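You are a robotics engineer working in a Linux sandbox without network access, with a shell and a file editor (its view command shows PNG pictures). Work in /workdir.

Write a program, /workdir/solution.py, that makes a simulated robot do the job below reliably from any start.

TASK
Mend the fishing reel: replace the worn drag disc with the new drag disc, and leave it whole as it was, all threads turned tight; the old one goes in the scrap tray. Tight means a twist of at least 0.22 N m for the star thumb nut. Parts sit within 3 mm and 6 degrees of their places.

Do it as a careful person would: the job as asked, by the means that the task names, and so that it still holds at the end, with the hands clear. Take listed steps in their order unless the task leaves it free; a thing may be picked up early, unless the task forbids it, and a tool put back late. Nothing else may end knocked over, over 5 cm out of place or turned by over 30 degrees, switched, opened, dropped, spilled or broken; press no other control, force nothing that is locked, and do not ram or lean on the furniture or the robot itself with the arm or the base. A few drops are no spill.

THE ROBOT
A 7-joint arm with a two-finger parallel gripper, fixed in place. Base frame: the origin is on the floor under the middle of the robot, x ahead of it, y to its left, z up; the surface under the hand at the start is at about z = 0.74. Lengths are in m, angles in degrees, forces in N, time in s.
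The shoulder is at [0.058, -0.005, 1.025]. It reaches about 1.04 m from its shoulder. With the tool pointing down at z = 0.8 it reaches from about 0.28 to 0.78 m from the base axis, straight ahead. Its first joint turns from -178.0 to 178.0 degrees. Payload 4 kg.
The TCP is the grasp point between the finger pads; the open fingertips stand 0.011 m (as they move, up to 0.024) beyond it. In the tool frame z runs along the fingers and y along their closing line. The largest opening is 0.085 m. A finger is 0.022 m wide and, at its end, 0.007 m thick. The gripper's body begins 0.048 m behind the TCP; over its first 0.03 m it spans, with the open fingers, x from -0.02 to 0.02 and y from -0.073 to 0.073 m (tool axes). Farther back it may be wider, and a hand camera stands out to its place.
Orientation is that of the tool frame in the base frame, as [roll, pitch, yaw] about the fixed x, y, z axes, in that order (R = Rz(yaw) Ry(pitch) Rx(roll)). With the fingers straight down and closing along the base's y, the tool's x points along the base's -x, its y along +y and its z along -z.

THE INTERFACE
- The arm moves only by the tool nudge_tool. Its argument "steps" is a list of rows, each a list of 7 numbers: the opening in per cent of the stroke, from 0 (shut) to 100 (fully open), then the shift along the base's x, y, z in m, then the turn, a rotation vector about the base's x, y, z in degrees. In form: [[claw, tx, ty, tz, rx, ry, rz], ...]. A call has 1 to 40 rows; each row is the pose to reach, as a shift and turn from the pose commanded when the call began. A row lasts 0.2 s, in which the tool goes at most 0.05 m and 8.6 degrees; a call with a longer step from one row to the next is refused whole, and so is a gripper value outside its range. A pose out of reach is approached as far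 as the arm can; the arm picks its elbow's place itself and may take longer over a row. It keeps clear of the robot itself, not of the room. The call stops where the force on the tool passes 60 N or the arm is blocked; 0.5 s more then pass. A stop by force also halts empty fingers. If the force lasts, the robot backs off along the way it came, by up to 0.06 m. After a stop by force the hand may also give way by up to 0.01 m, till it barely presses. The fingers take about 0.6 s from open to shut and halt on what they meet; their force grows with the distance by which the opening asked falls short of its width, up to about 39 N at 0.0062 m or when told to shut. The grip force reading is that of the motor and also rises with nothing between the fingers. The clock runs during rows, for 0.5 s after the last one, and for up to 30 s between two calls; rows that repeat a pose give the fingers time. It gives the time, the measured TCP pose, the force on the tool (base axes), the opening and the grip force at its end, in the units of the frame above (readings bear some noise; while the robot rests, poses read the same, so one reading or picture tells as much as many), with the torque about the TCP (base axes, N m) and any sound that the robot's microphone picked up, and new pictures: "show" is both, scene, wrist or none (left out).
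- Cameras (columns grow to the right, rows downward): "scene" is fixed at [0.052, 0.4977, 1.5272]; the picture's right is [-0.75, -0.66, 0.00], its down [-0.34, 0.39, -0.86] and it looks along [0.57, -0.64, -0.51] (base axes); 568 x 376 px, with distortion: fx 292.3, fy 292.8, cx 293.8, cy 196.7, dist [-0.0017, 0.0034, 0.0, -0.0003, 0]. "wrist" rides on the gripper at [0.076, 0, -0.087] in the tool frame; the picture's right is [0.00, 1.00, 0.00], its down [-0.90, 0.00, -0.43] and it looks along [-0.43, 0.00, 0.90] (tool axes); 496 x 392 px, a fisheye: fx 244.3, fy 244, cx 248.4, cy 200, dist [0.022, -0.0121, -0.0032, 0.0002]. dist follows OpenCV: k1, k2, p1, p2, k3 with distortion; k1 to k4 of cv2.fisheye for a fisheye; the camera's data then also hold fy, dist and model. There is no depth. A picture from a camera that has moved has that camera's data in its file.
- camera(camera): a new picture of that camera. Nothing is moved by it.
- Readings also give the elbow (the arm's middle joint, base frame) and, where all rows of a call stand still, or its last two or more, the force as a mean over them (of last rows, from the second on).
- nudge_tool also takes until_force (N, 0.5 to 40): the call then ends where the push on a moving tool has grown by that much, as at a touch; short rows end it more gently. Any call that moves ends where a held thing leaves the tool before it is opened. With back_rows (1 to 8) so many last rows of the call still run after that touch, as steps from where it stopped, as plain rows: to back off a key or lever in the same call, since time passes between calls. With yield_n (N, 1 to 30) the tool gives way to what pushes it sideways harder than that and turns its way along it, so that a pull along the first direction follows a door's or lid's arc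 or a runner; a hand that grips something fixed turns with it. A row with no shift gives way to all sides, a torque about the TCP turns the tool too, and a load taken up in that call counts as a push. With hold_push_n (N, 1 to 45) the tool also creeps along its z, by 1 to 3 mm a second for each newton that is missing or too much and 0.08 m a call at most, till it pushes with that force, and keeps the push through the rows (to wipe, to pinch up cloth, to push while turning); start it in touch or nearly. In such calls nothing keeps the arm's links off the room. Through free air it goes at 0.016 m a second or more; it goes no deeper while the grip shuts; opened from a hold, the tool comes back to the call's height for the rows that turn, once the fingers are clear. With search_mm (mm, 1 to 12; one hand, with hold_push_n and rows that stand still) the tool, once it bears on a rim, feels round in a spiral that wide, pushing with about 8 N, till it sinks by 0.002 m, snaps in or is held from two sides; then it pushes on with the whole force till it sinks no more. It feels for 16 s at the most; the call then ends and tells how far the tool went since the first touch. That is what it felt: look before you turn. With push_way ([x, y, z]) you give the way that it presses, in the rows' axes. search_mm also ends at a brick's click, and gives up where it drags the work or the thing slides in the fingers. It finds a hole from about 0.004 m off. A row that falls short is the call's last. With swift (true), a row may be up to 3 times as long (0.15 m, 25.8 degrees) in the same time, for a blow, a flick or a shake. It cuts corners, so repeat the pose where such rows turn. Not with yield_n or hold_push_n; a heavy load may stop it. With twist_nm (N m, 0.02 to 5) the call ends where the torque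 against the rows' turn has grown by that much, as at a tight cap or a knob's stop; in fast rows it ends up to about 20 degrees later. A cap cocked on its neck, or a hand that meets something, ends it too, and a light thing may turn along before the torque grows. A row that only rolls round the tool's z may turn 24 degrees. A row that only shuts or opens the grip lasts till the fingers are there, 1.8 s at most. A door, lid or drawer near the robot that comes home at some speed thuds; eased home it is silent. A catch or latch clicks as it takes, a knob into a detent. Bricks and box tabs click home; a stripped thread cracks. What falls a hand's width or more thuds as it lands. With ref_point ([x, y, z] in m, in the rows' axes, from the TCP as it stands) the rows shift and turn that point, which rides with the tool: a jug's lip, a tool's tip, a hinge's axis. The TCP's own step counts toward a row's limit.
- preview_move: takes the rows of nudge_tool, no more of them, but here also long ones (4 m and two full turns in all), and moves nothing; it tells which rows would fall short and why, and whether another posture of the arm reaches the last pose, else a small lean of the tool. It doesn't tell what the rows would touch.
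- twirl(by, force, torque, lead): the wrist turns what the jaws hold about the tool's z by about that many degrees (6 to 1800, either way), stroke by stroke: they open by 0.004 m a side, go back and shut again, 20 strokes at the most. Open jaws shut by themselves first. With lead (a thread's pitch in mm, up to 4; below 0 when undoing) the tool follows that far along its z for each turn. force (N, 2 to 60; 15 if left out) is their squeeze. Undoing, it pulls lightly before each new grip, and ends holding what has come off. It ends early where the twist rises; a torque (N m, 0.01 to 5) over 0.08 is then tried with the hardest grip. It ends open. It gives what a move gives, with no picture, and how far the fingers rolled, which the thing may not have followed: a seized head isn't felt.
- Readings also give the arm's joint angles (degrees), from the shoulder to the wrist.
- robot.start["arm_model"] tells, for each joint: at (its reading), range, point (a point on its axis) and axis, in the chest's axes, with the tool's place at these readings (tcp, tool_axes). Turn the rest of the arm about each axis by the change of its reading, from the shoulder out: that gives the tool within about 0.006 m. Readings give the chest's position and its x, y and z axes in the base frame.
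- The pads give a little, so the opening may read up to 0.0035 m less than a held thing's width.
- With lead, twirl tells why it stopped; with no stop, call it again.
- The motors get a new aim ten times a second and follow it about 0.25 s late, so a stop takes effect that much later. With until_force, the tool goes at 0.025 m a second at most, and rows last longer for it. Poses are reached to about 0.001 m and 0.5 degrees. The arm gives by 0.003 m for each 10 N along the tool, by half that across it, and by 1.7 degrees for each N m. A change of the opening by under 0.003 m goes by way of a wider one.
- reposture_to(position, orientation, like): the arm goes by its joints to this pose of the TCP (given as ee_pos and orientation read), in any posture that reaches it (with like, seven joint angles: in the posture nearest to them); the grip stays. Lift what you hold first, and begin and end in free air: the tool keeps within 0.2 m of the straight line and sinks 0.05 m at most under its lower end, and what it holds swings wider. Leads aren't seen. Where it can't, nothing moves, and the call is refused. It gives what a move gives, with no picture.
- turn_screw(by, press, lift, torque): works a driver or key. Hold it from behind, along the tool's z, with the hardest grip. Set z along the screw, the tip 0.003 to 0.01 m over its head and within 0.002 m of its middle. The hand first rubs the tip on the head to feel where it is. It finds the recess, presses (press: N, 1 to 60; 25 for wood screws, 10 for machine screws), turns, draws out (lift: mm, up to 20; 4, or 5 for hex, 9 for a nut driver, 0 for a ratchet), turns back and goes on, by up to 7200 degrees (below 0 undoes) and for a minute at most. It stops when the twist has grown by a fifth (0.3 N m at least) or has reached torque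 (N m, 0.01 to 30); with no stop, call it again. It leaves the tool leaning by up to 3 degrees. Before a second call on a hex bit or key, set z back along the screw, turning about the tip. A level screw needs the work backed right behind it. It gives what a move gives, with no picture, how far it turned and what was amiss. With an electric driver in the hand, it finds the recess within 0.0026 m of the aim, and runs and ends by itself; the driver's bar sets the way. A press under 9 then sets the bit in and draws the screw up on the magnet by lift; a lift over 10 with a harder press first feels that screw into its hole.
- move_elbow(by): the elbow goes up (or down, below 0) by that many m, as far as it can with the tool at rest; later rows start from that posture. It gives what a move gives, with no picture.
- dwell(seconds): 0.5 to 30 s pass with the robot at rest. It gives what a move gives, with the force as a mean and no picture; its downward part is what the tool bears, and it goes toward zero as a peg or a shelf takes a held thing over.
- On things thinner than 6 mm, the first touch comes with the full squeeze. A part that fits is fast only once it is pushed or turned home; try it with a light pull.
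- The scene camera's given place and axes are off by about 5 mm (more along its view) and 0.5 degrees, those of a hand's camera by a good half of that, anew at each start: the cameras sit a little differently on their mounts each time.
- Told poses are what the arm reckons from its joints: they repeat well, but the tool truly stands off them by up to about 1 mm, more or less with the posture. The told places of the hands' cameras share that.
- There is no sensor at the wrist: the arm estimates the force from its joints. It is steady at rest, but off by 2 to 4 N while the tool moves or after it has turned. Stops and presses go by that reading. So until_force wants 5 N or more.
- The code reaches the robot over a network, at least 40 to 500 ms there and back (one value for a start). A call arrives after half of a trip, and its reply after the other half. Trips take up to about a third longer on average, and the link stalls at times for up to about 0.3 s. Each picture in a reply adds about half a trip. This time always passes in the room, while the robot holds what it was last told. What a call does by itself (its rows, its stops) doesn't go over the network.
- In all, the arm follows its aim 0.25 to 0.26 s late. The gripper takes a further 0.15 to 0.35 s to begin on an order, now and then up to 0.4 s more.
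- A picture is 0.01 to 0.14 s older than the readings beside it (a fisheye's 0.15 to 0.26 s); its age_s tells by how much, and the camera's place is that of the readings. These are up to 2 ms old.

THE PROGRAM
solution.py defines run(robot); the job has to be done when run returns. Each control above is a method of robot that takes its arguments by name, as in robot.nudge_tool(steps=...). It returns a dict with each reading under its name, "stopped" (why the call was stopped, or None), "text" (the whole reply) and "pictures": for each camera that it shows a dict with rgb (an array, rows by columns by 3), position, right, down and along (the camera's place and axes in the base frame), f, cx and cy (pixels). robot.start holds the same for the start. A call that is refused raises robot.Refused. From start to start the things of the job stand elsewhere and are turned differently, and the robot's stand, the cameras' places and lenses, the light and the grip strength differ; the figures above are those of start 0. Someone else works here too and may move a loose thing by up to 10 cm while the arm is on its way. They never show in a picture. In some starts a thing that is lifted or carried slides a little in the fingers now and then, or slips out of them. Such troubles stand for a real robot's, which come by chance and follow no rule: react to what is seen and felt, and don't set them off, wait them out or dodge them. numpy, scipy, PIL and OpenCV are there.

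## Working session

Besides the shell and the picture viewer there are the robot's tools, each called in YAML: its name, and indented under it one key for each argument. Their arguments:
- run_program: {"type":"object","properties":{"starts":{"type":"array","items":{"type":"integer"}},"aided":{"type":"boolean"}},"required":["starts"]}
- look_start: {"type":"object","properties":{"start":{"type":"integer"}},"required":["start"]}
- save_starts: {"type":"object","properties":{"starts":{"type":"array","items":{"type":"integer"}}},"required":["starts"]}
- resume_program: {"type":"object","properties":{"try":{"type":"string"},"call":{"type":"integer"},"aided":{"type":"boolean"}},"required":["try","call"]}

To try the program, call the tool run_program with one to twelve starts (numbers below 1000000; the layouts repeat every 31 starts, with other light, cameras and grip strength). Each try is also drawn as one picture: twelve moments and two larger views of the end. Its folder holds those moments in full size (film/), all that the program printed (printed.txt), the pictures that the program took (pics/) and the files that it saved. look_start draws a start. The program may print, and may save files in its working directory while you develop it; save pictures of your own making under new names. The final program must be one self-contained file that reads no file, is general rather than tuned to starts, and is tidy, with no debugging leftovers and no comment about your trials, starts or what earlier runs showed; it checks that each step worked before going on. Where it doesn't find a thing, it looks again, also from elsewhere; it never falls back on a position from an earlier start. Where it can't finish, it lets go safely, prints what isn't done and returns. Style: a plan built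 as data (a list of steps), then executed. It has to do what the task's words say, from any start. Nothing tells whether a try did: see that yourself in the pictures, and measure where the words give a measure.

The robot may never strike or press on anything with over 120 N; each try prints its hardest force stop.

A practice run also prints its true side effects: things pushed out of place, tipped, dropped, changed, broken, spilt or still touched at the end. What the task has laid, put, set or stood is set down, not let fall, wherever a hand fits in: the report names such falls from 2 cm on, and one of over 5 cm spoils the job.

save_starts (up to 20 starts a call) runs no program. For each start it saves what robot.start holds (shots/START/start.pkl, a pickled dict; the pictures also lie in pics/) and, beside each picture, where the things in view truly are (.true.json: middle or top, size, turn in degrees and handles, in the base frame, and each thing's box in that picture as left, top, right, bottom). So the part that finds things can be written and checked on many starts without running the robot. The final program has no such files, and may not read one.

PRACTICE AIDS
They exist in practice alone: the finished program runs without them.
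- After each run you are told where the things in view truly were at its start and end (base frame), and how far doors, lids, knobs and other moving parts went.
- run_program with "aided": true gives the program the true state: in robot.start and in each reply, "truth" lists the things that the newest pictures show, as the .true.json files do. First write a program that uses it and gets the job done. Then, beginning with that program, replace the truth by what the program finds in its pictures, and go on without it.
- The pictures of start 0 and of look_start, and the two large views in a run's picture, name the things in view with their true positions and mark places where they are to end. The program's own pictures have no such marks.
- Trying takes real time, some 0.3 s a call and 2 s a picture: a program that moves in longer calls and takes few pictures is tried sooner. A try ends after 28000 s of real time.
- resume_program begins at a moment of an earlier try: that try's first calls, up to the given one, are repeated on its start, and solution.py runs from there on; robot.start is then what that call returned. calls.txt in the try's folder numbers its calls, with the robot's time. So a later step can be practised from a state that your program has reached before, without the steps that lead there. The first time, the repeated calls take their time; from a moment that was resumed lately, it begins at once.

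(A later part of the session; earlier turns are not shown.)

```bash
cd /workdir && wc -l src/*.py && cat dev/build.sh && cat dev/ed.py && cat src/e_mender.py
```

```text
  116 src/a_geometry.py
   98 src/b_things.py
  256 src/c_vision.py
  255 src/d_arm.py
  817 src/e_mender.py
 1542 total
#!/bin/bash
# usage: build.sh [final | extra harness files]
cd /workdir; cat src/*.py > dev/m.py
if [ "$1" = final ]; then cp dev/m.py solution.py; else cat dev/m.py dev/harness.py "$@" > solution.py; fi
python3 -c "import solution" && wc -l dev/m.py; rm -rf __pycache__
def sub(f,a,b,n=1):
    f='/workdir/src/'+{'a':'a_geometry.py','b':'b_things.py','c':'c_vision.py','d':'d_arm.py','e':'e_mender.py'}[f]
    s=open(f).read(); assert s.count(a)>=1,('missing',a); assert n==0 or s.count(a)==n,('many',a); open(f,'w').write(s.replace(a,b))
def between(f,a,b,new):
    f='/workdir/src/'+{'a':'a_geometry.py','b':'b_things.py','c':'c_vision.py','d':'d_arm.py','e':'e_mender.py'}[f]
    s=open(f).read(); i=s.index(a); j=s.index(b,i+1); open(f,'w').write(s[:i]+new+s[j:])
# -------------------------------------------------------------- the skills

MARGINS = ((0.012, 0), (0.006, 6), (0.003, 14), (0.0, 50))     # beside the hand, with costs
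SLACKS = ((0.016, 0), (0.008, 10))                             # of the open fingers, with costs
FEELING = ((0, 0), (1.8, 0), (-1.8, 0), (0, 1.5), (0, -1.5), (3.6, 0), (-3.6, 0))   # mm
LOOKOUTS = block((-0.22, 0.0, 0.15), (0.0, -0.36, 0.36), (0.12,))      # in the reel's frame
TOUCH = 5.0         # N
NUDGE = 8.0         # N, more than a part needs to slide along the spindle
PRESS = 16.0        # N, to snap the cap home
TIGHT = 0.40        # N m, well over the least that counts
WRIST_GIVE = 1.7    # degrees for each N m
PLAIN = 1.12        # the contrast of a part that stands out beyond doubt
FAINT = 0.70        # the least contrast of a part among like colours
BORE_DOUBT = 0.40   # the darkness of an end of the cap that may or may not be its bore


class Mender:
    """The robot's skills, and what it believes about the things."""

    def __init__(self, robot):
        self.robot = robot
        self.arm = Arm(robot)
        self.mount = np.zeros(7)
        self.reel = self.table = None
        self.where = {}             # the last known pose of each thing
        self.lost = set()           # things that must be searched for
        self.fallen = set()         # parts that slipped and have not been picked up since
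        self.held = self.grasp = self.in_hand = None
        self.setbacks = 0           # failed tries at the present step
        self.dice = np.random.default_rng(0)

    # ---- what is believed

    def seated(self, part, yaw=0.0):
        return Pose(self.reel.place, yaw).at_height(part.seat + part.height / 2)

    def on_spindle(self, part):
        return (part is not self.held and part not in self.lost
                and apart(self.where[part].place, self.reel.place) < 0.005)

    def in_tray(self, part):
        tray = self.where[TRAY]
        offset = (self.where[part].place - tray.place) @ tray.axes
        inside = (abs(offset[:2]) < TRAY_INSIDE[-1, :2]).all()
        return inside and self.foot(part) < TRAY_FLOOR + 0.004

    def foot(self, part):
        return part.foot(self.where[part])

    def over_spindle(self, z):
        """The hand on the reel's axis, with its fingers across the line of the knobs."""
        return self.arm.unwound(Pose(self.reel.place, self.reel.yaw + 180)).at_height(z)

    def others(self, but=None):
        """The things that lie or sit in known places."""
        return {thing: pose for thing, pose in self.where.items()
                if thing not in (*self.lost, self.held, but)}

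    def redraw(self, without=None):
        self.table.update(self.others(without))

    # ---- moving

    def move(self, goal, **options):
        """Tells whether the hand got there; raises if what it held has slipped out."""
        arrived = self.arm.move(goal, **options)
        if self.held and (self.arm.lost_its_load or self.arm.reading["finger_gap"] < 0.004):
            part, self.held = self.held, None
            self.where[part] = self.arm.aim.at_height(TABLE)
            self.lost.add(part)
            self.fallen.add(part)
            raise Mishap(f"the {part.name} slipped out of the fingers")
        if self.held and abs(self.arm.reading["finger_gap"] - self.grasp.width) > 0.0025:
            self.grasp.square = False
        return arrived

    def go(self, goal, **options):
        """A move on which nothing should be met."""
        for _ in range(4):
            if self.move(goal, **options):
                close = np.linalg.norm(self.arm.pose.place - goal.place) < 0.004
                self.arm.trim(0.3 if close else 1.0)
                if close:
                    return
            elif self.arm.barred_by_body and self.arm.aim.place[2] > OVERHEAD - 0.05:
                self.arm.sidestep()
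            elif not self.arm.lost_its_load:
                break
        raise Mishap(f"the arm did not arrive ({self.arm.reading['stopped'] or 'out of reach'})")

    def feel(self, goal, force=TOUCH):
        """A slow move; tells whether something was touched."""
        return not self.move(goal, step=0.0012, until_force=force)

    def untwist(self):
        """Bring the arm into its usual posture, high over the near side of the table."""
        way = bearing(self.arm.aim.place - self.arm.shoulder)
        home = Pose(self.arm.shoulder + 0.4 * along(way), self.arm.aim.yaw).at_height(1.11)
        self.go(self.arm.drawn_in(self.arm.aim.at_height(OVERHEAD)))
        self.go(home)
        self.arm.begin_at(self.robot.reposture_to(position=home.place.tolist(),
                                                  orientation=[180, 0, way],
                                                  like=[way, 13, 0, 80, 0, 87, 0]))

    def travel(self, goal, gap=None, lowest=CARRY):
        """Rise, cross at the lowest height at which the way is clear, and sink to the goal."""
        if self.arm.twisted:
            self.untwist()
        begin, goal = self.arm.aim, self.arm.unwound(goal)
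        points = hand_points(max(self.arm.gap, gap or 0.0)) - 0.005 * UP
        way = [Pose.from_numbers(row) for row in np.linspace(begin.numbers, goal.numbers, 30)]
        lowest = max(lowest, goal.place[2])

        def passable(z):
            return all(self.table.clear(pose.at_height(z).spread(points), 0.012) for pose in way)

        level = next((z for z in (lowest, CARRY, 0.93) if z >= lowest and passable(z)), OVERHEAD)
        ends = [begin.at_height(level), goal.at_height(level)]
        if level == OVERHEAD:
            ends = [self.arm.drawn_in(pose) for pose in ends]
        if level > begin.place[2] + 0.002:
            self.go(ends[0])
        if level > goal.place[2] + 0.002:
            self.go(ends[1], gap=gap)
        self.go(goal, gap=gap, rest=2)

    def release(self):
        """Open the fingers and draw them back along their length."""
        self.held = None
        self.arm.move(self.arm.aim, gap=self.grasp.opening)
        self.arm.move(self.arm.aim.shifted(0.02 * self.arm.aim.axes[:, 2]), step=0.01)

    def rise(self):
        if self.arm.aim.place[2] < CARRY - 0.002:
            self.go(self.arm.aim.at_height(CARRY), rest=2)

    # ---- looking

    def look(self):
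        picture = self.robot.camera(camera="wrist")["pictures"]["wrist"]
        view = View(picture, self.mount, int(picture["cy"]) + (4 if self.held else 26))
        if self.table:
            self.table.learn(view)
        return view

    def above(self, place, yaw, z):
        """The pose of the hand that puts its camera over a place."""
        pose = Pose(place + CAMERA_BEHIND * along(yaw), yaw).at_height(z)
        return self.arm.unwound(self.arm.drawn_in(pose))

    def sight(self, thing, view):
        """A view with its evidence for a thing, less what other known things explain as well."""
        known = [(self.reel, *group) for group in REEL]
        known += [(pose, other.solids, None if other is thing else other.colour)
                  for other, pose in self.others().items()]
        known.sort(key=lambda entry: entry[0].spread(np.vstack(entry[1]))[:, 2].mean()
                   - 0.01 * (entry[1] is TRAY.solids))
        evidence = view.match(thing.colour)
        explained = np.full_like(evidence, -1)
        for pose, solids, colour in known:
            cover = np.zeros(evidence.shape, np.uint8)
            for solid in solids:
                fill_hull(cover, view.project(pose.spread(solid)), 1)
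            explained[cover > 0] = -1
            if colour:
                match = cv2.dilate(view.match(colour), round_kernel(1))
                cover = cv2.dilate(cover, round_kernel(3))
                explained = np.maximum(explained, np.where(cover, match, -1))
        evidence[(evidence > 0) & (explained > evidence - 0.1)] = -0.1
        return view, evidence

    def confirm(self, thing, within):
        """Look whether a thing lies near where it should. Returns its pose as seen."""
        believed = self.where[thing]
        outline = Outline(thing, [self.sight(thing, self.look())], believed.place)
        pose = outline.best([Pose(believed.place, believed.yaw + more) for more in (0, -20, 20)]
                            if not thing.is_round else [believed], Outline.SLIDE)
        if outline.overlap(pose) < 0.45 or apart(pose.place, believed.place) > within:
            self.lost.add(thing)
            raise Mishap(f"the {thing.name} is not where it should be")
        return pose

    def look_from(self, choices):
        """Views from the first of some groups of poses for all of which the hand has room."""
        def has_room(hand):
            points = hand.spread(hand_points(OPEN))
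            return self.arm.reaches(hand) and self.table.clear(points, 0.012)

        self.redraw()
        views = []
        for hand in next((group for group in choices if all(map(has_room, group))), ()):
            self.travel(hand, gap=None if self.held else OPEN, lowest=hand.place[2])
            views.append(self.look())
        return views

    def look_round(self, place):
        """Three views of a place, from as low as is safe and from the side away from the reel."""
        def stations(z, yaw):
            return [self.above(Pose(place, yaw).spread([back, aside, 0]), yaw, z)
                    for back, aside in ((-0.06, 0.08), (0.01, 0.0), (-0.06, -0.08))]

        beside_reel = 0.02 < apart(place, self.reel.place) < 0.14
        best_yaw = bearing(self.reel.place - place) if beside_reel else self.reel.yaw + 180
        return self.look_from(stations(z, best_yaw + more)
                              for z in (0.84, CARRY, 0.95, OVERHEAD) if z > place[2] + 0.08
                              for more in (0, 30, -30, 60, -60, 90, -90, 135, -135, 180))

    def sight_bore(self, cap):
        """How plainly the cap shows its bore at the end where this pose has it."""
        outward = -cap.axes[:, 2]
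        if outward[2] < -0.3:
            return BORE_DOUBT
        yaw = bearing(-outward) if outward[2] < 0.95 else self.arm.aim.yaw
        views = self.look_from(
            [self.above(cap.place + 0.11 * outward, yaw + more, cap.place[2] + up)]
            for up in (0.045, 0.08, 0.115, 0.15) for more in (0, 12, -12, 90, -90))
        if not views:
            return BORE_DOUBT
        view = views[0]
        view.hand_row = len(view.rgb)
        outline = Outline(CAP, [self.sight(CAP, view)], cap.place)
        return bore_darkness(view, outline.fit(cap, Outline.SLIDE))

    def likely_places(self, thing, sights, near):
        """Places, on the table or on what stands there, where the views agree on a thing."""
        cell = 0.002

        def mean_within(image, radius):
            disc = round_kernel(radius / cell).astype(np.float32)
            return cv2.filter2D(image, -1, disc / disc.sum())

        self.redraw()
        support = cv2.dilate(self.table.ground, self.table.kernel(0.016)) * ~self.table.tall
        scores, levels = [], []
        for z in TABLE + np.arange(0.007, 0.015 if thing is TRAY else 0.125, 0.011):
            points = lattice(near, z, 0.26, cell)
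            seen = np.mean([view.sample(np.maximum(evidence, 0), points)
                            for view, evidence in sights], axis=0) ** 2
            score = mean_within(seen, 0.7 * thing.radius) - mean_within(seen, 1.7 * thing.radius)
            scores.append(score * (z < self.table.read(support, points) + 0.022))
            levels.append(points)
        level = np.argmax(scores, axis=0)
        return [levels[level[peak]][peak] for peak in peaks(np.max(scores, axis=0), 8, 0.06)[:6]]

    def matches(self, thing, lookout):
        """Look round a place. Returns the contrast, outline and rough pose of all that may fit."""
        sights = [self.sight(thing, view) for view in self.look_round(lookout)]
        yaws = self.where[thing].yaw + np.arange(0, 1 if thing.is_round else 180, 45)
        found = []
        for place in self.likely_places(thing, sights, lookout) if sights else ():
            outline = Outline(thing, sights, place)
            rough = outline.best([Pose(place, yaw) for yaw in yaws], Outline.TUMBLE)
            if outline.overlap(rough) > 0.4 and apart(rough.place, self.reel.place) < 0.5:
                found.append((outline.contrast(rough), outline, rough))
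        return found

    def convincing(self, outline, pose):
        """On the open table a part stands out more plainly than on or beside known things."""
        near = apart(self.table.points, pose.place) < outline.thing.radius + 0.01
        in_the_open = outline.thing is not TRAY and self.table.ground[near].max() < TABLE + 0.001
        least_contrast = PLAIN if in_the_open else FAINT
        return outline.overlap(pose) > 0.6 and outline.contrast(pose) > least_contrast

    def spindle_pose(self, outline, rough):
        """How a part sits on the spindle: on its seat, or higher."""
        seen = outline.fit(Pose(rough.place, rough.yaw), Outline.RISE)
        seated = self.seated(outline.thing, seen.yaw)
        sits_high = seen.place[2] > seated.place[2] + 0.005
        return seated.at_height(seen.place[2]) if sits_high else seated

    def resting_pose(self, outline, rough):
        """How a thing lies: on one of its faces, or propped up by what is near it."""
        thing, place = outline.thing, rough.place
        near = apart(self.table.points, place) < thing.radius + 0.004
        levels = [TABLE] if thing is TRAY else np.unique(self.table.ground[near].round(4))

        def settled(pose):
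            foot = thing.foot(pose) - 0.003     # blur makes a thing look larger, and so nearer
            return thing.resting(pose, min(levels, key=lambda level: abs(level - foot)))

        yaws = rough.yaw + np.arange(0, 1 if thing.is_round else 60, 20)
        leans = [tilt * along(way)[:2] for tilt in thing.rests
                 for way in (range(0, 360, 10) if tilt % 180 else (0,))]
        pose = outline.best([settled(Pose(place, *angles)) for angles in product(yaws, leans)],
< truncated lines 303-494 >
...reel.place))
            options += [(cost + extra + tight, margin, hand, spot)
                        for (cost, spot), (margin, tight) in product(spots, MARGINS[:2])]
        for _, margin, hand, spot in sorted(options, key=lambda option: option[0]):
            hand = hand.shifted(spot * [1, 1, 0])
            if (self.arm.reaches(hand) and self.arm.reaches(hand.at_height(CARRY))
                    and self.table.clear(hand.spread(points), margin)):
                return self.arm.unwound(hand)
        raise Mishap(f"there is no room to set the {part.name} down")

    def set_down(self, hand):
        """Lower the held part till it rests, let go of it, and look how it lies."""
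        part = self.held
        self.go(hand.shifted(0.014 * UP), step=0.02)
        if not self.feel(hand.shifted(-0.012 * UP)):
            raise Mishap(f"nothing was felt under the {part.name}")
        height_error = abs(self.arm.pose.place[2] - hand.place[2])
        as_planned = self.grasp.square and hand.tilt == 0 and height_error < 0.0025
        self.where[part] = Pose(hand.spread(self.in_hand.place) - 0.001 * UP,
                                hand.yaw + self.in_hand.yaw)
        self.lost.add(part)
        self.release()
        self.rise()
        if as_planned:
            with suppress(Mishap):
                self.where[part] = self.confirm(part, 0.003)
                self.lost.remove(part)
        self.search(part)

    def park(self):
        """Set the held part down on a spot of the table that is seen to be bare."""
        for _ in range(4):
            self.redraw()
            hand = self.choose_placing(self.table.parking_spots(), TABLE)
            spot = hand.spread(self.in_hand.place)
            self.travel(Pose(spot, hand.yaw).at_height(CARRY))
            view = self.look()
            bare = view.sample(view.match(TABLE_BLUE), lattice(spot, TABLE, 0.03, 0.002)) > 0
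            if bare.mean() > 0.85:
                if hand.tilt:
                    self.travel(hand.at_height(CARRY))
                self.set_down(hand)
                return
            self.table.bare[apart(self.table.points, spot) < 0.04] = 0
        raise Mishap("no bare spot was found on the table")

    def hold_square(self, part):
        """Pick a part up; if it lay awkwardly, set it upright on the table and take it anew."""
        for _ in range(4):
            self.pick_up(part)
            if self.grasp.square:
                return
            self.park()
        raise Mishap(f"the {part.name} does not stay upright")

    # ---- the nut

    def grip_nut(self, yaw_near):
        """Grip the nut on the spindle across two pairs of its arms."""
        nut = self.where[NUT]
        hand = Pose(self.reel.place, yaw_near + wrap(nut.yaw - yaw_near, 60))
        hand = hand.at_height(self.foot(NUT) + NUT.hold - 0.0005)
        self.grasp = Grasp(hand, NUT.width, 0.060)
        offset = self.arm.aim.place - hand.place
        if offset[2] > 0.01 or apart(offset, 0.0) > 0.004:
            self.travel(hand.at_height(CARRY), gap=self.grasp.opening)
            self.go(hand, step=0.005, until_force=10)
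        else:
            self.go(hand)
        self.close_on(NUT)
        return hand

    def sight_nut(self):
        self.redraw()
        self.travel(self.above(self.reel.place, self.reel.yaw + 180, CARRY), gap=OPEN)
        self.where[NUT] = Pose(self.where[NUT].place, self.confirm(NUT, 0.004).yaw)

    def unscrew(self):
        """Undo the nut half a turn at a time, till a light pull lifts it off."""
        self.sight_nut()
        for _ in range(20):
            hand = self.grip_nut(self.over_spindle(CARRY).yaw - 90)
            hand = Pose(hand.place + PITCH / 2 * UP, hand.yaw + 180)
            if not self.arm.move(hand):
                break
            foot = min(self.foot(NUT) + PITCH / 2, THREAD_START)
            self.where[NUT] = hand.at_height(foot + NUT.height / 2)
            self.arm.move(hand.shifted(0.003 * UP))
            if self.arm.pose.place[2] > hand.place[2] + 0.002:
                self.take_over(NUT)
                if self.move(hand.at_height(CARRY), step=0.003, until_force=12):
                    return
                self.held = None
            self.arm.move(self.arm.aim, gap=self.grasp.opening)
        self.release()
        raise Mishap("the nut did not come off")

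    def screw_down(self, yaw):
        """Turn the gripped nut to a yaw, or till it resists, and let go. Tells whether it is tight.

        Friction in the joints can feign a twist. A true one ends as the fingers open: the
        torque reading falls, and the wrist springs on.
        """
        hand = self.arm.aim
        goal = Pose(hand.place - (PITCH + 0.001) * (hand.yaw - yaw) / 360 * UP, yaw)
        twists = []
        if not self.arm.move(goal, swing=4.5, twist_nm=0.5):
            for _ in range(3):
                self.arm.move(Pose(self.arm.aim.place, self.arm.aim.yaw - 3))
                twists.append(self.arm.reading["ft_torque"][2])
        reached, gap = self.arm.pose.yaw, self.arm.reading["finger_gap"]
        self.arm.move(self.arm.aim, gap=self.grasp.opening)
        foot = max(self.foot(NUT) - PITCH * (hand.yaw - reached) / 360, NUT.seat)
        self.where[NUT] = Pose(self.reel.place, reached).at_height(foot + NUT.height / 2)
        if not twists:
            return False
        felt = np.mean(twists) - self.arm.reading["ft_torque"][2]
        sprung = (reached - self.arm.pose.yaw) / WRIST_GIVE
        prised_open = gap > NUT.width + 0.001
        return (felt + sprung) / 2 > TIGHT or prised_open

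    def tighten_nut(self):
        """Screw the nut down by half turns till it holds a twist, and see that it is seated."""
        self.put_on(NUT)
        self.sight_nut()
        end = self.over_spindle(CARRY).yaw - 90
        turned, left = 0.0, 0.0
        while turned < 9 * 360:
            hand = self.grip_nut(end + (left if left > 30 else 180))
            if self.screw_down(end):
                self.release()
                return self.check_seated(NUT)
            left = self.arm.aim.yaw - end
            turned += max(hand.yaw - self.arm.aim.yaw, 30)
        self.unscrew()
        self.park()
        self.lost.add(NUT)
        raise Mishap("the nut did not become tight")

    # ---- the other steps

    def find_reel(self):
        """Find the reel from the scene camera's hint, or else by looking along the table."""
        scene = self.robot.camera(camera="scene")["pictures"]["scene"]
        lookouts = reel_hints(View(scene, np.zeros(7), len(scene["rgb"])))
        ahead = bearing(self.robot.start["ee_pos"])
        lookouts += [0.55 * along(ahead + more) for more in (0, 35, -35)]

        def look_over(place):
            self.go(self.above(place, bearing(place) + 180, OVERHEAD), gap=OPEN, rest=2)
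            return self.look()

        if self.arm.twisted:
            self.untwist()
        if self.arm.aim.place[2] < OVERHEAD:
            self.go(self.arm.drawn_in(self.arm.aim.at_height(OVERHEAD)))
        for lookout in lookouts:
            view = look_over(lookout)
            for hint in reel_hints(view):
                view = view if apart(hint, view.eye) < 0.06 else look_over(hint)
                self.reel = recognise_reel(view, hint)
                if self.reel:
                    self.table = TableMap(self.reel)
                    self.table.learn(view)
                    return
        raise Mishap("the reel was not found")

    def measure_reel(self):
        """Look at the reel from three sides, to learn its axis and how the camera sits."""
        views = []
        for more in (-110, 0, 110):
            yaw = self.over_spindle(CARRY).yaw + more
            for ahead, z in ((0.05, 0.96), (0.0, CARRY), (0.05, CARRY)):
                station = Pose(self.reel.place + ahead * along(yaw), yaw).at_height(z)
                self.go(self.arm.drawn_in(station), rest=2)
                views.append(self.look())
        self.mount, self.reel = calibrate(views, self.reel)
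        for part in (CAP, NUT, PLATE, WORN_DISC):
            self.where[part] = self.seated(part, self.reel.yaw + 180)
        for thing in (NEW_DISC, TRAY):
            self.where[thing] = Pose(self.reel.spread([-0.11, 0, 0.12]), self.reel.yaw + 180)
            self.lost.add(thing)

    def set_aside(self, part):
        """Take a part off and leave it on the table, out of the way."""
        self.search(part)
        near_reel = apart(self.where[part].place, self.reel.place) < 0.1
        if self.held is part or near_reel or self.foot(part) > TABLE + 0.003:
            self.pick_up(part)
            self.park()

    def sight_tray(self):
        self.redraw()
        self.travel(self.above(self.where[TRAY].place, self.arm.aim.yaw, CARRY))
        self.where[TRAY] = self.confirm(TRAY, 0.02)

    def is_scrapped(self, part):
        """Look whether a part lies flat in the tray, and was laid there."""
        if self.held is part or part in self.fallen or not self.in_tray(part):
            return False
        self.sight_tray()
        self.where[part] = self.confirm(part, 0.02)
        return self.in_tray(part) and self.where[part].tilt < 10

    def scrap(self, part):
        """Lay a part in the scrap tray, unless it is seen to lie there."""
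        self.search(TRAY)
        self.search(part)
        if self.is_scrapped(part):
            return
        self.pick_up(part)
        self.sight_tray()
        spots = [(1000 * apart(offset, 0.0), self.where[TRAY].spread(offset))
                 for offset in block((-0.02, -0.01, 0, 0.01, 0.02), (-0.01, 0, 0.01), (0,))]
        hand = self.choose_placing(spots, TRAY_FLOOR)
        self.travel(hand.at_height(CARRY))
        self.confirm(TRAY, 0.006)
        self.set_down(hand)
        if not self.is_scrapped(part):
            raise Mishap(f"the {part.name} does not lie in the tray")

    def slide_down(self, z):
        """Lower the held part along the spindle, following wherever that pushes it aside.

        Tells whether it came to rest with the hand at the given height.
        """
        for _ in range(4):
            if not self.feel(self.arm.aim.at_height(z - 0.015), NUDGE):
                return False
            if self.arm.pose.place[2] < z + 0.004:
                return True
            aside = (self.arm.pose.place - self.arm.aim.place) * [1, 1, 0]
            self.move(self.arm.aim.shifted(1.5 * aside + 0.002 * UP))
        return False

    def put_on(self, part):
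        """Slip a part over the spindle, feeling for its hole if it does not go on at once."""
        self.search(part)
        rest = THREAD_START if part is NUT else part.seat
        if self.on_spindle(part) and self.foot(part) < rest + 0.004 and part not in self.fallen:
            return
        self.hold_square(part)
        self.sight_spindle()
        top = self.over_spindle(TABLE + SPINDLE[:, 2].max() + part.hold + 0.004)
        self.travel(top.at_height(CARRY))
        for x, y in FEELING:
            if not self.grasp.square:
                break
            hand = Pose(top.spread([x / 1000, y / 1000, 0]), top.yaw)
            self.go(hand, step=0.01, rest=1)
            if self.slide_down(rest + part.hold):
                if part is CAP:
                    self.feel(self.arm.aim.shifted(-0.012 * UP), PRESS)
                self.where[part] = top.at_height(rest + part.height / 2)
                self.release()
                if part is not NUT:
                    self.check_seated(part)
                return
            self.go(self.arm.aim.at_height(hand.place[2]), step=0.005)
        self.park()
        self.lost.add(part)
        raise Mishap(f"the {part.name} did not go on the spindle")

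    def check_seated(self, part):
        """Seen at a slant, a part that sits too high would appear off the axis."""
        self.where[part] = self.seated(part, self.where[part].yaw)
        self.rise()
        self.go(self.over_spindle(max(CARRY, part.seat + 0.085)), gap=OPEN, rest=2)
        self.confirm(part, 0.003)

    def press_cap(self):
        """Press the cap home with shut fingers, and feel that its top is at the right height."""
        self.put_on(CAP)
        home = self.over_spindle(CAP.seat + CAP.height + tip_reach(0.0))
        self.redraw()
        self.travel(home.shifted(0.012 * UP), gap=0.0)
        self.feel(home.shifted(-0.009 * UP), PRESS)
        error = self.arm.pose.place[2] - home.place[2]
        self.go(home.shifted(0.02 * UP), step=0.01)
        if abs(error) > 0.0025:
            self.lost.add(CAP)
            raise Mishap("the cap is not at its height")
        self.check_seated(CAP)

    def stand_clear(self):
        self.rise()
        high = Pose(self.arm.aim.place, self.arm.aim.yaw).at_height(OVERHEAD)
        self.go(self.arm.drawn_in(high), gap=OPEN)

    def give_up(self):
        """Set down what is held, and take the hand away."""
        if self.held:
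            with suppress(Mishap, self.robot.Refused):
                self.park()
        with suppress(Mishap, self.robot.Refused):
            if self.held:
                self.feel(self.arm.aim.at_height(TABLE))
                self.release()
            self.stand_clear()


# ---------------------------------------------------------------- the plan

TRIES = 8
PLAN = [
    ("find the reel", Mender.find_reel),
    ("measure the reel", Mender.measure_reel),
    ("find the scrap tray", Mender.search, TRAY),
    ("find the new drag disc", Mender.search, NEW_DISC),
    ("pull the spindle cap off and set it aside", Mender.set_aside, CAP),
    ("unscrew the star thumb nut and set it aside", Mender.set_aside, NUT),
    ("lift the pressure plate off and set it aside", Mender.set_aside, PLATE),
    ("lay the worn drag disc in the scrap tray", Mender.scrap, WORN_DISC),
    ("put the new drag disc on", Mender.put_on, NEW_DISC),
    ("put the pressure plate back", Mender.put_on, PLATE),
    ("put the star thumb nut back and turn it tight", Mender.tighten_nut),
    ("put the spindle cap back and press it home", Mender.press_cap),
    ("see that the worn drag disc still lies in the scrap tray", Mender.scrap, WORN_DISC),
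    ("take the hand away", Mender.stand_clear),
]


def attempt(mender, name, skill, *things):
    """Try a step till it works, or the tries are used up. Tells whether it worked."""
    for setbacks in range(TRIES):
        mender.setbacks = setbacks
        try:
            skill(mender, *things)
            return True
        except Exception as trouble:
            print(f"Trouble in the step '{name}': {trouble}")
    return False


def run(robot):
    mender = Mender(robot)
    for index, step in enumerate(PLAN):
        if not attempt(mender, *step):
            mender.give_up()
            print("Not done:", "; ".join(name for name, *_ in PLAN[index:]))
            return
    print("The reel is mended, and the worn disc lies in the scrap tray.")
```

```bash
cd /workdir && cat src/a_geometry.py src/b_things.py src/d_arm.py
```

```text
"""Mend the fishing reel: replace its worn drag disc with the new one.

The job is the list PLAN at the end of this file. Every step checks its own
result, and is tried again from what is then seen and felt if that check fails.
Lengths are in metres and angles in degrees, in the base frame.
"""
from contextlib import suppress
from dataclasses import dataclass, replace
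from functools import cache
from itertools import product

import cv2
import numpy as np
from scipy.optimize import least_squares
from scipy.spatial.transform import Rotation

TABLE = 0.74        # height of the table top
CARRY = 0.895       # TCP height at which a held part clears the reel
OVERHEAD = 1.08     # TCP height at which the hand clears all on the table
UP = np.array([0.0, 0.0, 1.0])


class Mishap(Exception):
    """A step did not work this time."""


# ---------------------------------------------------------------- geometry

def wrap(angle, period=360.0):
    return (angle + period / 2) % period - period / 2


def bearing(vector):
    return np.degrees(np.arctan2(vector[1], vector[0]))


def along(yaw):
    return np.array([np.cos(np.radians(yaw)), np.sin(np.radians(yaw)), 0.0])


def apart(a, b):
    """Distance as seen from above."""
    return np.linalg.norm((np.asarray(a) - b)[..., :2], axis=-1)


def turn(x, y, z):
    """The matrix of a rotation vector."""
    return cv2.Rodrigues(np.radians([x, y, z]))[0]


def lattice(centre, z, half, cell):
    """A level square of points: x grows along a row and y from row to row."""
    steps = np.arange(-round(half / cell), round(half / cell) + 1) * cell
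    x, y = np.meshgrid(centre[0] + steps, centre[1] + steps)
    return np.dstack([x, y, np.full_like(x, z)])


def round_kernel(radius):
    size = 2 * round(radius) + 1
    return cv2.getStructuringElement(cv2.MORPH_ELLIPSE, (size, size))


def drum(radius, foot, top, x=0.0, sides=20):
    """The corners of an upright cylinder."""
    return np.array([radius * along(360 * k / sides) + [x, 0, z]
                     for k in range(sides) for z in (foot, top)])


def block(xs, ys, zs):
    """The points of a box, from the values that x, y and z take."""
    return np.array(list(product(xs, ys, zs)))


class Pose:
    """A place, a turn about the upright, and then a lean about a level axis."""

    def __init__(self, place, yaw=0.0, lean=(0.0, 0.0)):
        self.place = np.array(place, float)
        self.yaw = float(yaw)
        self.lean = np.array(lean, float)
        self.axes = turn(*self.lean, 0.0) @ turn(0.0, 0.0, self.yaw)

    @classmethod
    def from_numbers(cls, numbers):
        return cls(numbers[:3], numbers[3], numbers[4:])

    @classmethod
    def from_axes(cls, place, axes, yaw_near):
        tilt = np.degrees(np.arccos(np.clip(axes[2, 2], -1, 1)))
        lean = tilt * along(bearing(axes[:, 2]) + 90)
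        yaw = bearing(turn(*-lean) @ axes[:, 0])
        return cls(place, yaw_near + wrap(yaw - yaw_near), lean[:2])

    @property
    def numbers(self):
        return np.array([*self.place, self.yaw, *self.lean])

    @property
    def tilt(self):
        return abs(wrap(np.linalg.norm(self.lean)))

    def spread(self, points):
        """Points given in this pose's frame, in the base frame."""
        return np.asarray(points) @ self.axes.T + self.place

    def shifted(self, by):
        return Pose(self.place + by, self.yaw, self.lean)

    def at_height(self, z):
        return self.shifted((z - self.place[2]) * UP)

    def turned_over(self):
        lean = (np.linalg.norm(self.lean) - 180) * along(bearing(self.lean))
        return Pose(self.place, self.yaw, lean[:2])


# -------------------------------------------------------------- the things

# A colour is a range of log(red / green), of log(green / blue) and of
# log(green), each counted from the value that the table has in that picture.
TABLE_BLUE = ((-0.25, 0.13), (-0.20, 0.13), (-1.20, 9.0))
SPOOL_BLUE = ((-9.0, -0.20), (-9.0, -0.20), (-9.0, 9.0))
BROWN = ((0.45, 0.95), (0.42, 0.95), (-0.75, 0.25))
RED = ((0.72, 9.0), (-0.15, 0.72), (-9.0, 9.0))
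BRASS = ((0.20, 1.05), (0.78, 9.0), (-9.0, 9.0))
SILVER = ((0.10, 0.52), (0.06, 0.52), (-0.60, 9.0))
TAN = ((0.18, 0.80), (0.28, 1.05), (0.0, 9.0))
SOOT = ((0.12, 0.80), (0.08, 0.85), (-9.0, -0.25))

# The fixed parts of the reel, from the table under its spindle, with x toward
# the line guide.
BOARD = block((-0.066, 0.098), (-0.066, 0.066), (0.0, 0.020))
BRACKETS = tuple(block((-0.012, 0.012), (side * 0.066, side * 0.089), (0.0, 0.006))
                 for side in (-1, 1))
GUIDE = block((0.060, 0.083), (-0.034, 0.034), (0.020, 0.044))
FRAME = drum(0.058, 0.020, 0.036)
SPOOL = drum(0.050, 0.036, 0.063)
KNOBS = tuple(drum(0.008, 0.063, 0.084, x) for x in (-0.039, 0.039))
HUB = drum(0.012, 0.063, 0.071)
SPINDLE = drum(0.004, 0.071, 0.117)
REEL = ((BRACKETS, SILVER), ((BOARD,), BROWN), ((FRAME,), SOOT), ((GUIDE,), SILVER),
        ((SPOOL,), SPOOL_BLUE), (KNOBS, SILVER), ((HUB,), SILVER))
REEL_MARKS = (
    (SILVER, block((-0.039, 0.039), (0.0,), (0.084,))),
    (SPOOL_BLUE, block((-0.017, 0.017), (-0.040, 0.040), (0.063,))),
    (BROWN, block((-0.057, 0.065, 0.088), (-0.056, 0.056), (0.020,))),
)
DOTS = np.array([0.036 * along(a) + 0.063 * UP for a in (-135, -90, -45, 45, 90, 135)])
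DOT_RADIUS = 0.0048
SPOOL_TOP = TABLE + 0.063
THREAD_START = TABLE + 0.100    # the nut's foot before it has caught the thread
PITCH = 0.0012
TRAY_FLOOR = TABLE + 0.004


@dataclass(frozen=True, eq=False)
class Thing:
    name: str
    colour: tuple
    solids: tuple               # convex pieces, about the middle of the thing
    rests: tuple = (0,)         # the tilts, as far as they differ, at which it can lie
    seat: float = 0.0           # height of its foot in the whole reel
    width: float = 0.0          # between the fingers
    hold: float = 0.0           # height of the TCP over its foot when it is held
    is_round: bool = True

    @property
    def corners(self):
        return np.vstack(self.solids)

    @property
    def radius(self):
        return apart(self.corners, 0.0).max()

    @property
    def height(self):
        return 2 * self.corners[:, 2].max()

    @property
    def girths(self):
        """Where it can be held at a slant: heights over its middle, with the widths there."""
        widest = self.corners[apart(self.corners, 0.0) > 0.9 * self.radius, 2].mean()
        hub = [(self.solids[-1][:, 2].mean(), self.width)] if self.width < 1.5 * self.radius else []
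        return [(widest, 2 * self.radius), *hub]

    def foot(self, pose):
        return pose.spread(self.corners)[:, 2].min()

    def resting(self, pose, level):
        """This pose, raised or lowered till the thing's lowest point is at a level."""
        return pose.shifted((level - self.foot(pose)) * UP)


WASHER = (drum(0.0185, -0.0045, 0.0045),)
FLANGED_HUB = (drum(0.0185, -0.0065, -0.0025), drum(0.0118, -0.0025, 0.0065))
STAR = (drum(0.010, -0.006, 0.006),
        *(block((-0.023, 0.023), (-0.0027, 0.0027), (-0.002, 0.006)) @ turn(0.0, 0.0, angle)
          for angle in (0.0, 60.0, 120.0)))
THIMBLE = (np.vstack([drum(0.008, -0.0075, 0.0058), drum(0.0063, 0.0058, 0.0075)]),)
CAP = Thing("spindle cap", RED, THIMBLE, rests=(0, 90, 135, 180),
            seat=TABLE + 0.109, width=0.016, hold=0.0265)
NUT = Thing("star thumb nut", BRASS, STAR, rests=(0, 90, 180),
            seat=TABLE + 0.093, width=0.0435, hold=0.024, is_round=False)
PLATE = Thing("pressure plate", SILVER, FLANGED_HUB, rests=(0, 127, 180),
              seat=TABLE + 0.080, width=0.024, hold=0.030)
WORN_DISC = Thing("worn drag disc", SOOT, WASHER, rests=(0, 90),
                  seat=TABLE + 0.071, width=0.0372, hold=0.025)
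NEW_DISC = Thing("new drag disc", TAN, WASHER, rests=(0, 90),
                 seat=TABLE + 0.071, width=0.0372, hold=0.025)
TRAY = Thing("scrap tray", RED, (block((-0.0575, 0.0575), (-0.045, 0.045), (-0.011, 0.011)),),
             is_round=False)
TRAY_INSIDE = block((-0.053, 0.053), (-0.040, 0.040), (-0.007,))


# ------------------------------------------------------------ arm and hand

# A pose of the hand has its z toward the wrist and its x away from the camera.
OPEN = 0.085
CAMERA_BEHIND = 0.076
WRIST = 0.31 * UP
UPPER_ARM, FOREARM = 0.421, 0.314
REACH = (0.29, 0.715)           # of the wrist from the shoulder
WRIST_BEND = 114.0              # the most, between forearm and fingers
LEAN_RANGE = (-40.0, 70.0)      # of a hand at the table: camera down, camera up
PITCHES = (*range(-160, -19, 10), *range(20, 161, 10))      # of a hand against a part's axis


def tip_reach(gap):
    """How far the fingertips stand beyond the TCP."""
    return np.interp(gap, (0.02, 0.04, 0.05, 0.06, 0.072, OPEN),
                     (0.0243, 0.0231, 0.0215, 0.0194, 0.016, 0.0114))


@cache
def hand_points(gap):
    """Points all over the fingers, the gripper's body, the camera and the wrist."""
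    def span(low, high, step):
        return np.linspace(low, high, int(np.ceil((high - low) / step)) + 1)

    tip, pad = -tip_reach(gap), gap / 2
    boxes = (((-0.011, 0.011), (pad, pad + 0.007), (tip, tip + 0.002), 0.004),
             ((-0.011, 0.011), (pad, pad + 0.012), (tip + 0.005, tip + 0.016), 0.004),
             ((-0.011, 0.011), (pad, pad + 0.015), (tip + 0.02, tip + 0.036), 0.006),
             ((-0.020, 0.020), (pad, pad + 0.032), (tip + 0.04, 0.048), 0.01),
             ((-0.020, 0.020), (0.0, 0.073), (0.048, 0.078), 0.01),
             ((-0.040, 0.040), (0.0, 0.060), (0.080, 0.140), 0.02),
             ((-0.105, -0.045), (0.0, 0.030), (0.068, 0.130), 0.012),
             ((-0.055, 0.055), (0.0, 0.055), (0.150, 0.360), 0.03))
    half = np.vstack([block(*(span(*ends, step) for ends in box)) for *box, step in boxes])
    return np.vstack([half, half * [1, -1, 1]])


class Arm:
    """Moves the hand to absolute poses, by keeping track of the one last commanded."""

    def __init__(self, robot):
        self.robot = robot
        start = robot.start
        self.gap = min(OPEN, start["finger_gap"])
        self.shoulder = start["chest position"] + np.dot(start["arm_model"]["point"][1],
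                                                         start["chest axes"])
        self.reading = self.aim = self.commanded = None
        self.begin_at(start)

    def begin_at(self, reading):
        self.reading = reading
        self.aim = Pose(reading["ee_pos"], self.yaw_by_joint)
        self.aim = self.commanded = self.pose

    @property
    def yaw_by_joint(self):
        """The yaw that the last joint gives an upright hand in the arm's usual posture."""
        return bearing(self.reading["ee_pos"]) + 180 + self.reading["joint angles"][6]

    @property
    def twisted(self):
        """Whether the hand stands upright, but with the shoulder or the wrist flipped."""
        shoulder = self.reading["joint angles"][0] - bearing(self.aim.place - self.shoulder)
        return self.aim.tilt < 2 and max(abs(shoulder), abs(self.aim.yaw - self.yaw_by_joint)) > 100

    @property
    def pose(self):
        tool = Rotation.from_euler("xyz", self.reading["orientation"], degrees=True).as_matrix()
        return Pose.from_axes(self.reading["ee_pos"], tool * [-1, 1, -1], self.aim.yaw)

    @property
    def lost_its_load(self):
        return "left the tool" in self.reading["text"]

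    @property
    def barred_by_body(self):
        return "robot's body" in self.reading["text"]

    @staticmethod
    def unwound(pose):
        """The same pose, counted so that the last joint is within half a turn of its middle."""
        middle = bearing(pose.place) + 180
        return Pose(pose.place, middle + wrap(pose.yaw - middle), pose.lean)

    def reaches(self, pose):
        """Whether a pose leaves the elbow and the wrist's joints within their ranges."""
        wrist = pose.spread(WRIST) - self.shoulder
        stretch = np.linalg.norm(wrist)
        roll = abs(wrap(pose.yaw - bearing(pose.place) - 180))
        if not REACH[0] < stretch < REACH[1] or roll > 165 - pose.tilt / 2:
            return False
        dip = np.arccos((FOREARM ** 2 + stretch ** 2 - UPPER_ARM ** 2) / (2 * FOREARM * stretch))
        forearm = turn(*np.degrees(dip) * along(bearing(wrist) + 90)) @ wrist / stretch
        return -forearm @ pose.axes[:, 2] > np.cos(np.radians(WRIST_BEND))

    @staticmethod
    def strain(pose):
        """The cost of fingers that point outward, in line with the forearm."""
        return 100 * max(0.0, -pose.axes[:, 2] @ along(bearing(pose.place)))

    def drawn_in(self, pose):
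        """An upright pose, moved toward the robot if it lies too far out."""
        wrist = pose.spread(WRIST) - self.shoulder
        excess = apart(wrist, 0.0) - np.sqrt((REACH[1] - 0.01) ** 2 - wrist[2] ** 2)
        return pose.shifted(-max(excess, 0.0) * along(bearing(wrist)))

    def move(self, goal, gap=None, step=0.03, swing=8.0, rest=0, **stops):
        """Go straight to a pose. Tells whether it got there without a stop."""
        self.gap = self.gap if gap is None else gap
        begin = self.aim
        way = goal.numbers - begin.numbers
        rows = max(np.linalg.norm(way[:3]) / step, (abs(way[3]) + np.linalg.norm(way[4:])) / swing)
        rows = max(1, int(np.ceil(rows - 1e-6)))
        path = [Pose.from_numbers(begin.numbers + way * min(row / rows, 1))
                for row in range(1, rows + rest + 1)]
        per_call = min(40, int(175 / max(abs(way[3]) / rows, 1)))
        for first in range(0, len(path), per_call):
            leg = path[first:first + per_call]
            self.reading = self.robot.nudge_tool(steps=[self.row(pose) for pose in leg], **stops)
            if self.reading["stopped"] or "out of reach" in self.reading["text"]:
                self.aim = leg[len(leg) // 2]
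                self.aim = self.commanded = self.stopping_pose(begin, way)
                return False
            self.aim = self.commanded = leg[-1]
        return True

    def row(self, pose):
        swing = Rotation.from_matrix(pose.axes @ self.commanded.axes.T).as_rotvec(degrees=True)
        return np.r_[100 * self.gap / OPEN, pose.place - self.commanded.place, swing].tolist()

    def stopping_pose(self, begin, way):
        """After a touch the robot holds a pose on its line; else the one that it is in."""
        if "row's line" not in self.reading["text"] or abs(way[3:]).max() > 0.5:
            return self.pose
        line = way[:3] / max(np.linalg.norm(way[:3]), 1e-9)
        return begin.shifted(line * (line @ (self.pose.place - begin.place)))

    def sidestep(self):
        """Get away from the robot's own body, by a level shift that the arm is free to make."""
        for way in sorted(range(-180, 180, 45), key=abs):
            aside = self.aim.shifted(0.07 * along(way))
            if "fall short" not in self.robot.preview_move(steps=[self.row(aside)])["text"]:
                self.move(aside)
                return

    def trim(self, share):
        """In free air, let the next move make up for a share of the present error."""
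        error = self.pose.numbers - self.commanded.numbers
        self.commanded = Pose.from_numbers(self.commanded.numbers + share * error)


# --------------------------------------------------------------- the table

class TableMap:
    """What stands on the table round the reel, as a grid of heights."""
    CELL, HALF = 0.002, 0.56

    def __init__(self, reel):
        self.reel = reel
        self.points = lattice(reel.place, TABLE, self.HALF, self.CELL)
        self.bare = np.zeros(self.points.shape[:2], np.uint8)
        self.ground = self.tall = self.heights = self.free = None
        self.widened = {}

    def cells(self, points):
        return (points[..., :2] - self.points[0, 0, :2]) / self.CELL

    def read(self, grid, points):
        cells = np.clip(np.round(self.cells(points)).astype(int), 0, len(grid) - 1)
        return grid[cells[..., 1], cells[..., 0]]

    def kernel(self, radius):
        return round_kernel(radius / self.CELL)

    def learn(self, view):
        self.bare |= view.sample(view.match(TABLE_BLUE), self.points) > 0.2

    def update(self, things):
        """Draw the reel and these things; large areas never seen bare count as tall."""
        self.ground = np.full(self.bare.shape, TABLE, np.float32)
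        solids = [self.reel.spread(SPINDLE)]
        solids += [self.reel.spread(solid) for group, _ in REEL for solid in group]
        solids += [pose.spread(solid) for thing, pose in things.items() if thing is not TRAY
                   for solid in thing.solids]
        solids.sort(key=lambda solid: solid[:, 2].max())
        if TRAY in things:
            solids = [things[TRAY].spread(TRAY.corners), things[TRAY].spread(TRAY_INSIDE), *solids]
        for solid in solids:
            fill_hull(self.ground, self.cells(solid), solid[:, 2].max())

        covered = (self.ground > TABLE + 0.001).astype(np.uint8)
        bare = cv2.morphologyEx(self.bare, cv2.MORPH_CLOSE, self.kernel(0.006))
        known = cv2.morphologyEx(bare, cv2.MORPH_OPEN, self.kernel(0.01))
        labels = cv2.connectedComponents(known | cv2.dilate(covered, self.kernel(0.03)))[1]
        known = labels == self.read(labels, self.reel.place)
        _, labels, stats, _ = cv2.connectedComponentsWithStats((~known).astype(np.uint8))
        large = stats[labels, cv2.CC_STAT_AREA] * self.CELL ** 2 > 0.02
        robot_side = (self.points - self.reel.place) @ along(bearing(self.reel.place)) < -0.25
        self.tall = ~known & large & ~robot_side
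        self.free = bare & known & (1 - covered)
        self.heights = np.where(self.tall, np.float32(OVERHEAD - 0.06), self.ground)
        self.widened = {}

    def clear(self, points, margin):
        """Whether points are over all things, and over all within a margin beside them."""
        if margin not in self.widened:
            self.widened[margin] = cv2.dilate(self.heights, self.kernel(margin))
        return bool((points[:, 2] > self.read(self.widened[margin], points)).all())

    def parking_spots(self):
        """Costs and places of bare spots; roomy ones near the reel cost least."""
        room = cv2.distanceTransform(self.free, cv2.DIST_L2, 5)[::8, ::8] * self.CELL
        points = self.points[::8, ::8]
        from_base, from_reel = apart(points, 0.0), apart(points, self.reel.place)
        cost = 200 * from_reel + 50 * from_base + 600 * np.maximum(0.075 - room, 0)
        usable = (room > 0.04) & (abs(from_base - 0.54) < 0.17) & (from_reel < 0.32)
        return list(zip(cost[usable], points[usable]))


@dataclass
class Grasp:
    hand: Pose          # where the hand closes
    width: float        # what the fingers should then read
    opening: float      # their gap before and after
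    pitch: float = 0.0  # of the hand against the part's axis
    square: bool = True  # the part is held as it must be to go on the spindle


def possible_grasps(part, pose):
    """Every way to hold a part that lies in this pose, with its cost."""
    for spin in np.arange(0.0, 360.0, 15.0 if part.is_round else 60.0):
        hand = Pose(pose.spread((part.hold - part.height / 2) * UP), pose.yaw + spin, pose.lean)
        for aside, higher in product((0.0, -0.006, 0.006), (0.0, 0.002)):
            cost = 3000 * abs(aside) + 6000 * higher + 0.008 * hand.tilt ** 2
            yield (cost, Pose(hand.spread([aside, 0, higher]), hand.yaw, hand.lean), part.width,
                   0.0, aside == higher == pose.tilt == 0)
        for pitch, (height, width) in product(PITCHES, part.girths):
            axes = hand.axes @ turn(0.0, 0.0, 90.0) @ turn(0.0, float(pitch), 0.0)
            leaning = Pose.from_axes(pose.spread(height * UP), axes, 0.0)
            if leaning.tilt > LEAN_RANGE[1] + 1 or (width < 2 * part.radius and abs(pitch) > 40):
                continue
            to_set_down = np.clip(pitch, *LEAN_RANGE)
            for aside, depth in product((0.0, -0.004, 0.004, -0.008, 0.008), (0.006, 0.004, 0.002)):
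                cost = (55 + 3 * abs(pitch - to_set_down) + 1500 * abs(aside) - 3000 * depth
                        + 0.008 * (leaning.tilt ** 2 + to_set_down ** 2))
                place = leaning.spread([aside, 0, tip_reach(width) - depth])
                yield cost, Pose(place, leaning.yaw, leaning.lean), width, pitch, False
    for spin, side, short in product(np.arange(0.0, 360.0, 15.0), (-90.0, 90.0), (-0.002, 0.004)):
        hand = Pose.from_axes(pose.place, pose.axes @ turn(0, 0, spin) @ turn(side, 0, 0), 0.0)
        if hand.tilt < 50:
            hand = hand.shifted((tip_reach(part.height) + short) * hand.axes[:, 2])
            yield 300 + 0.02 * hand.tilt ** 2 + 3000 * short, hand, part.height, 0.0, False
```

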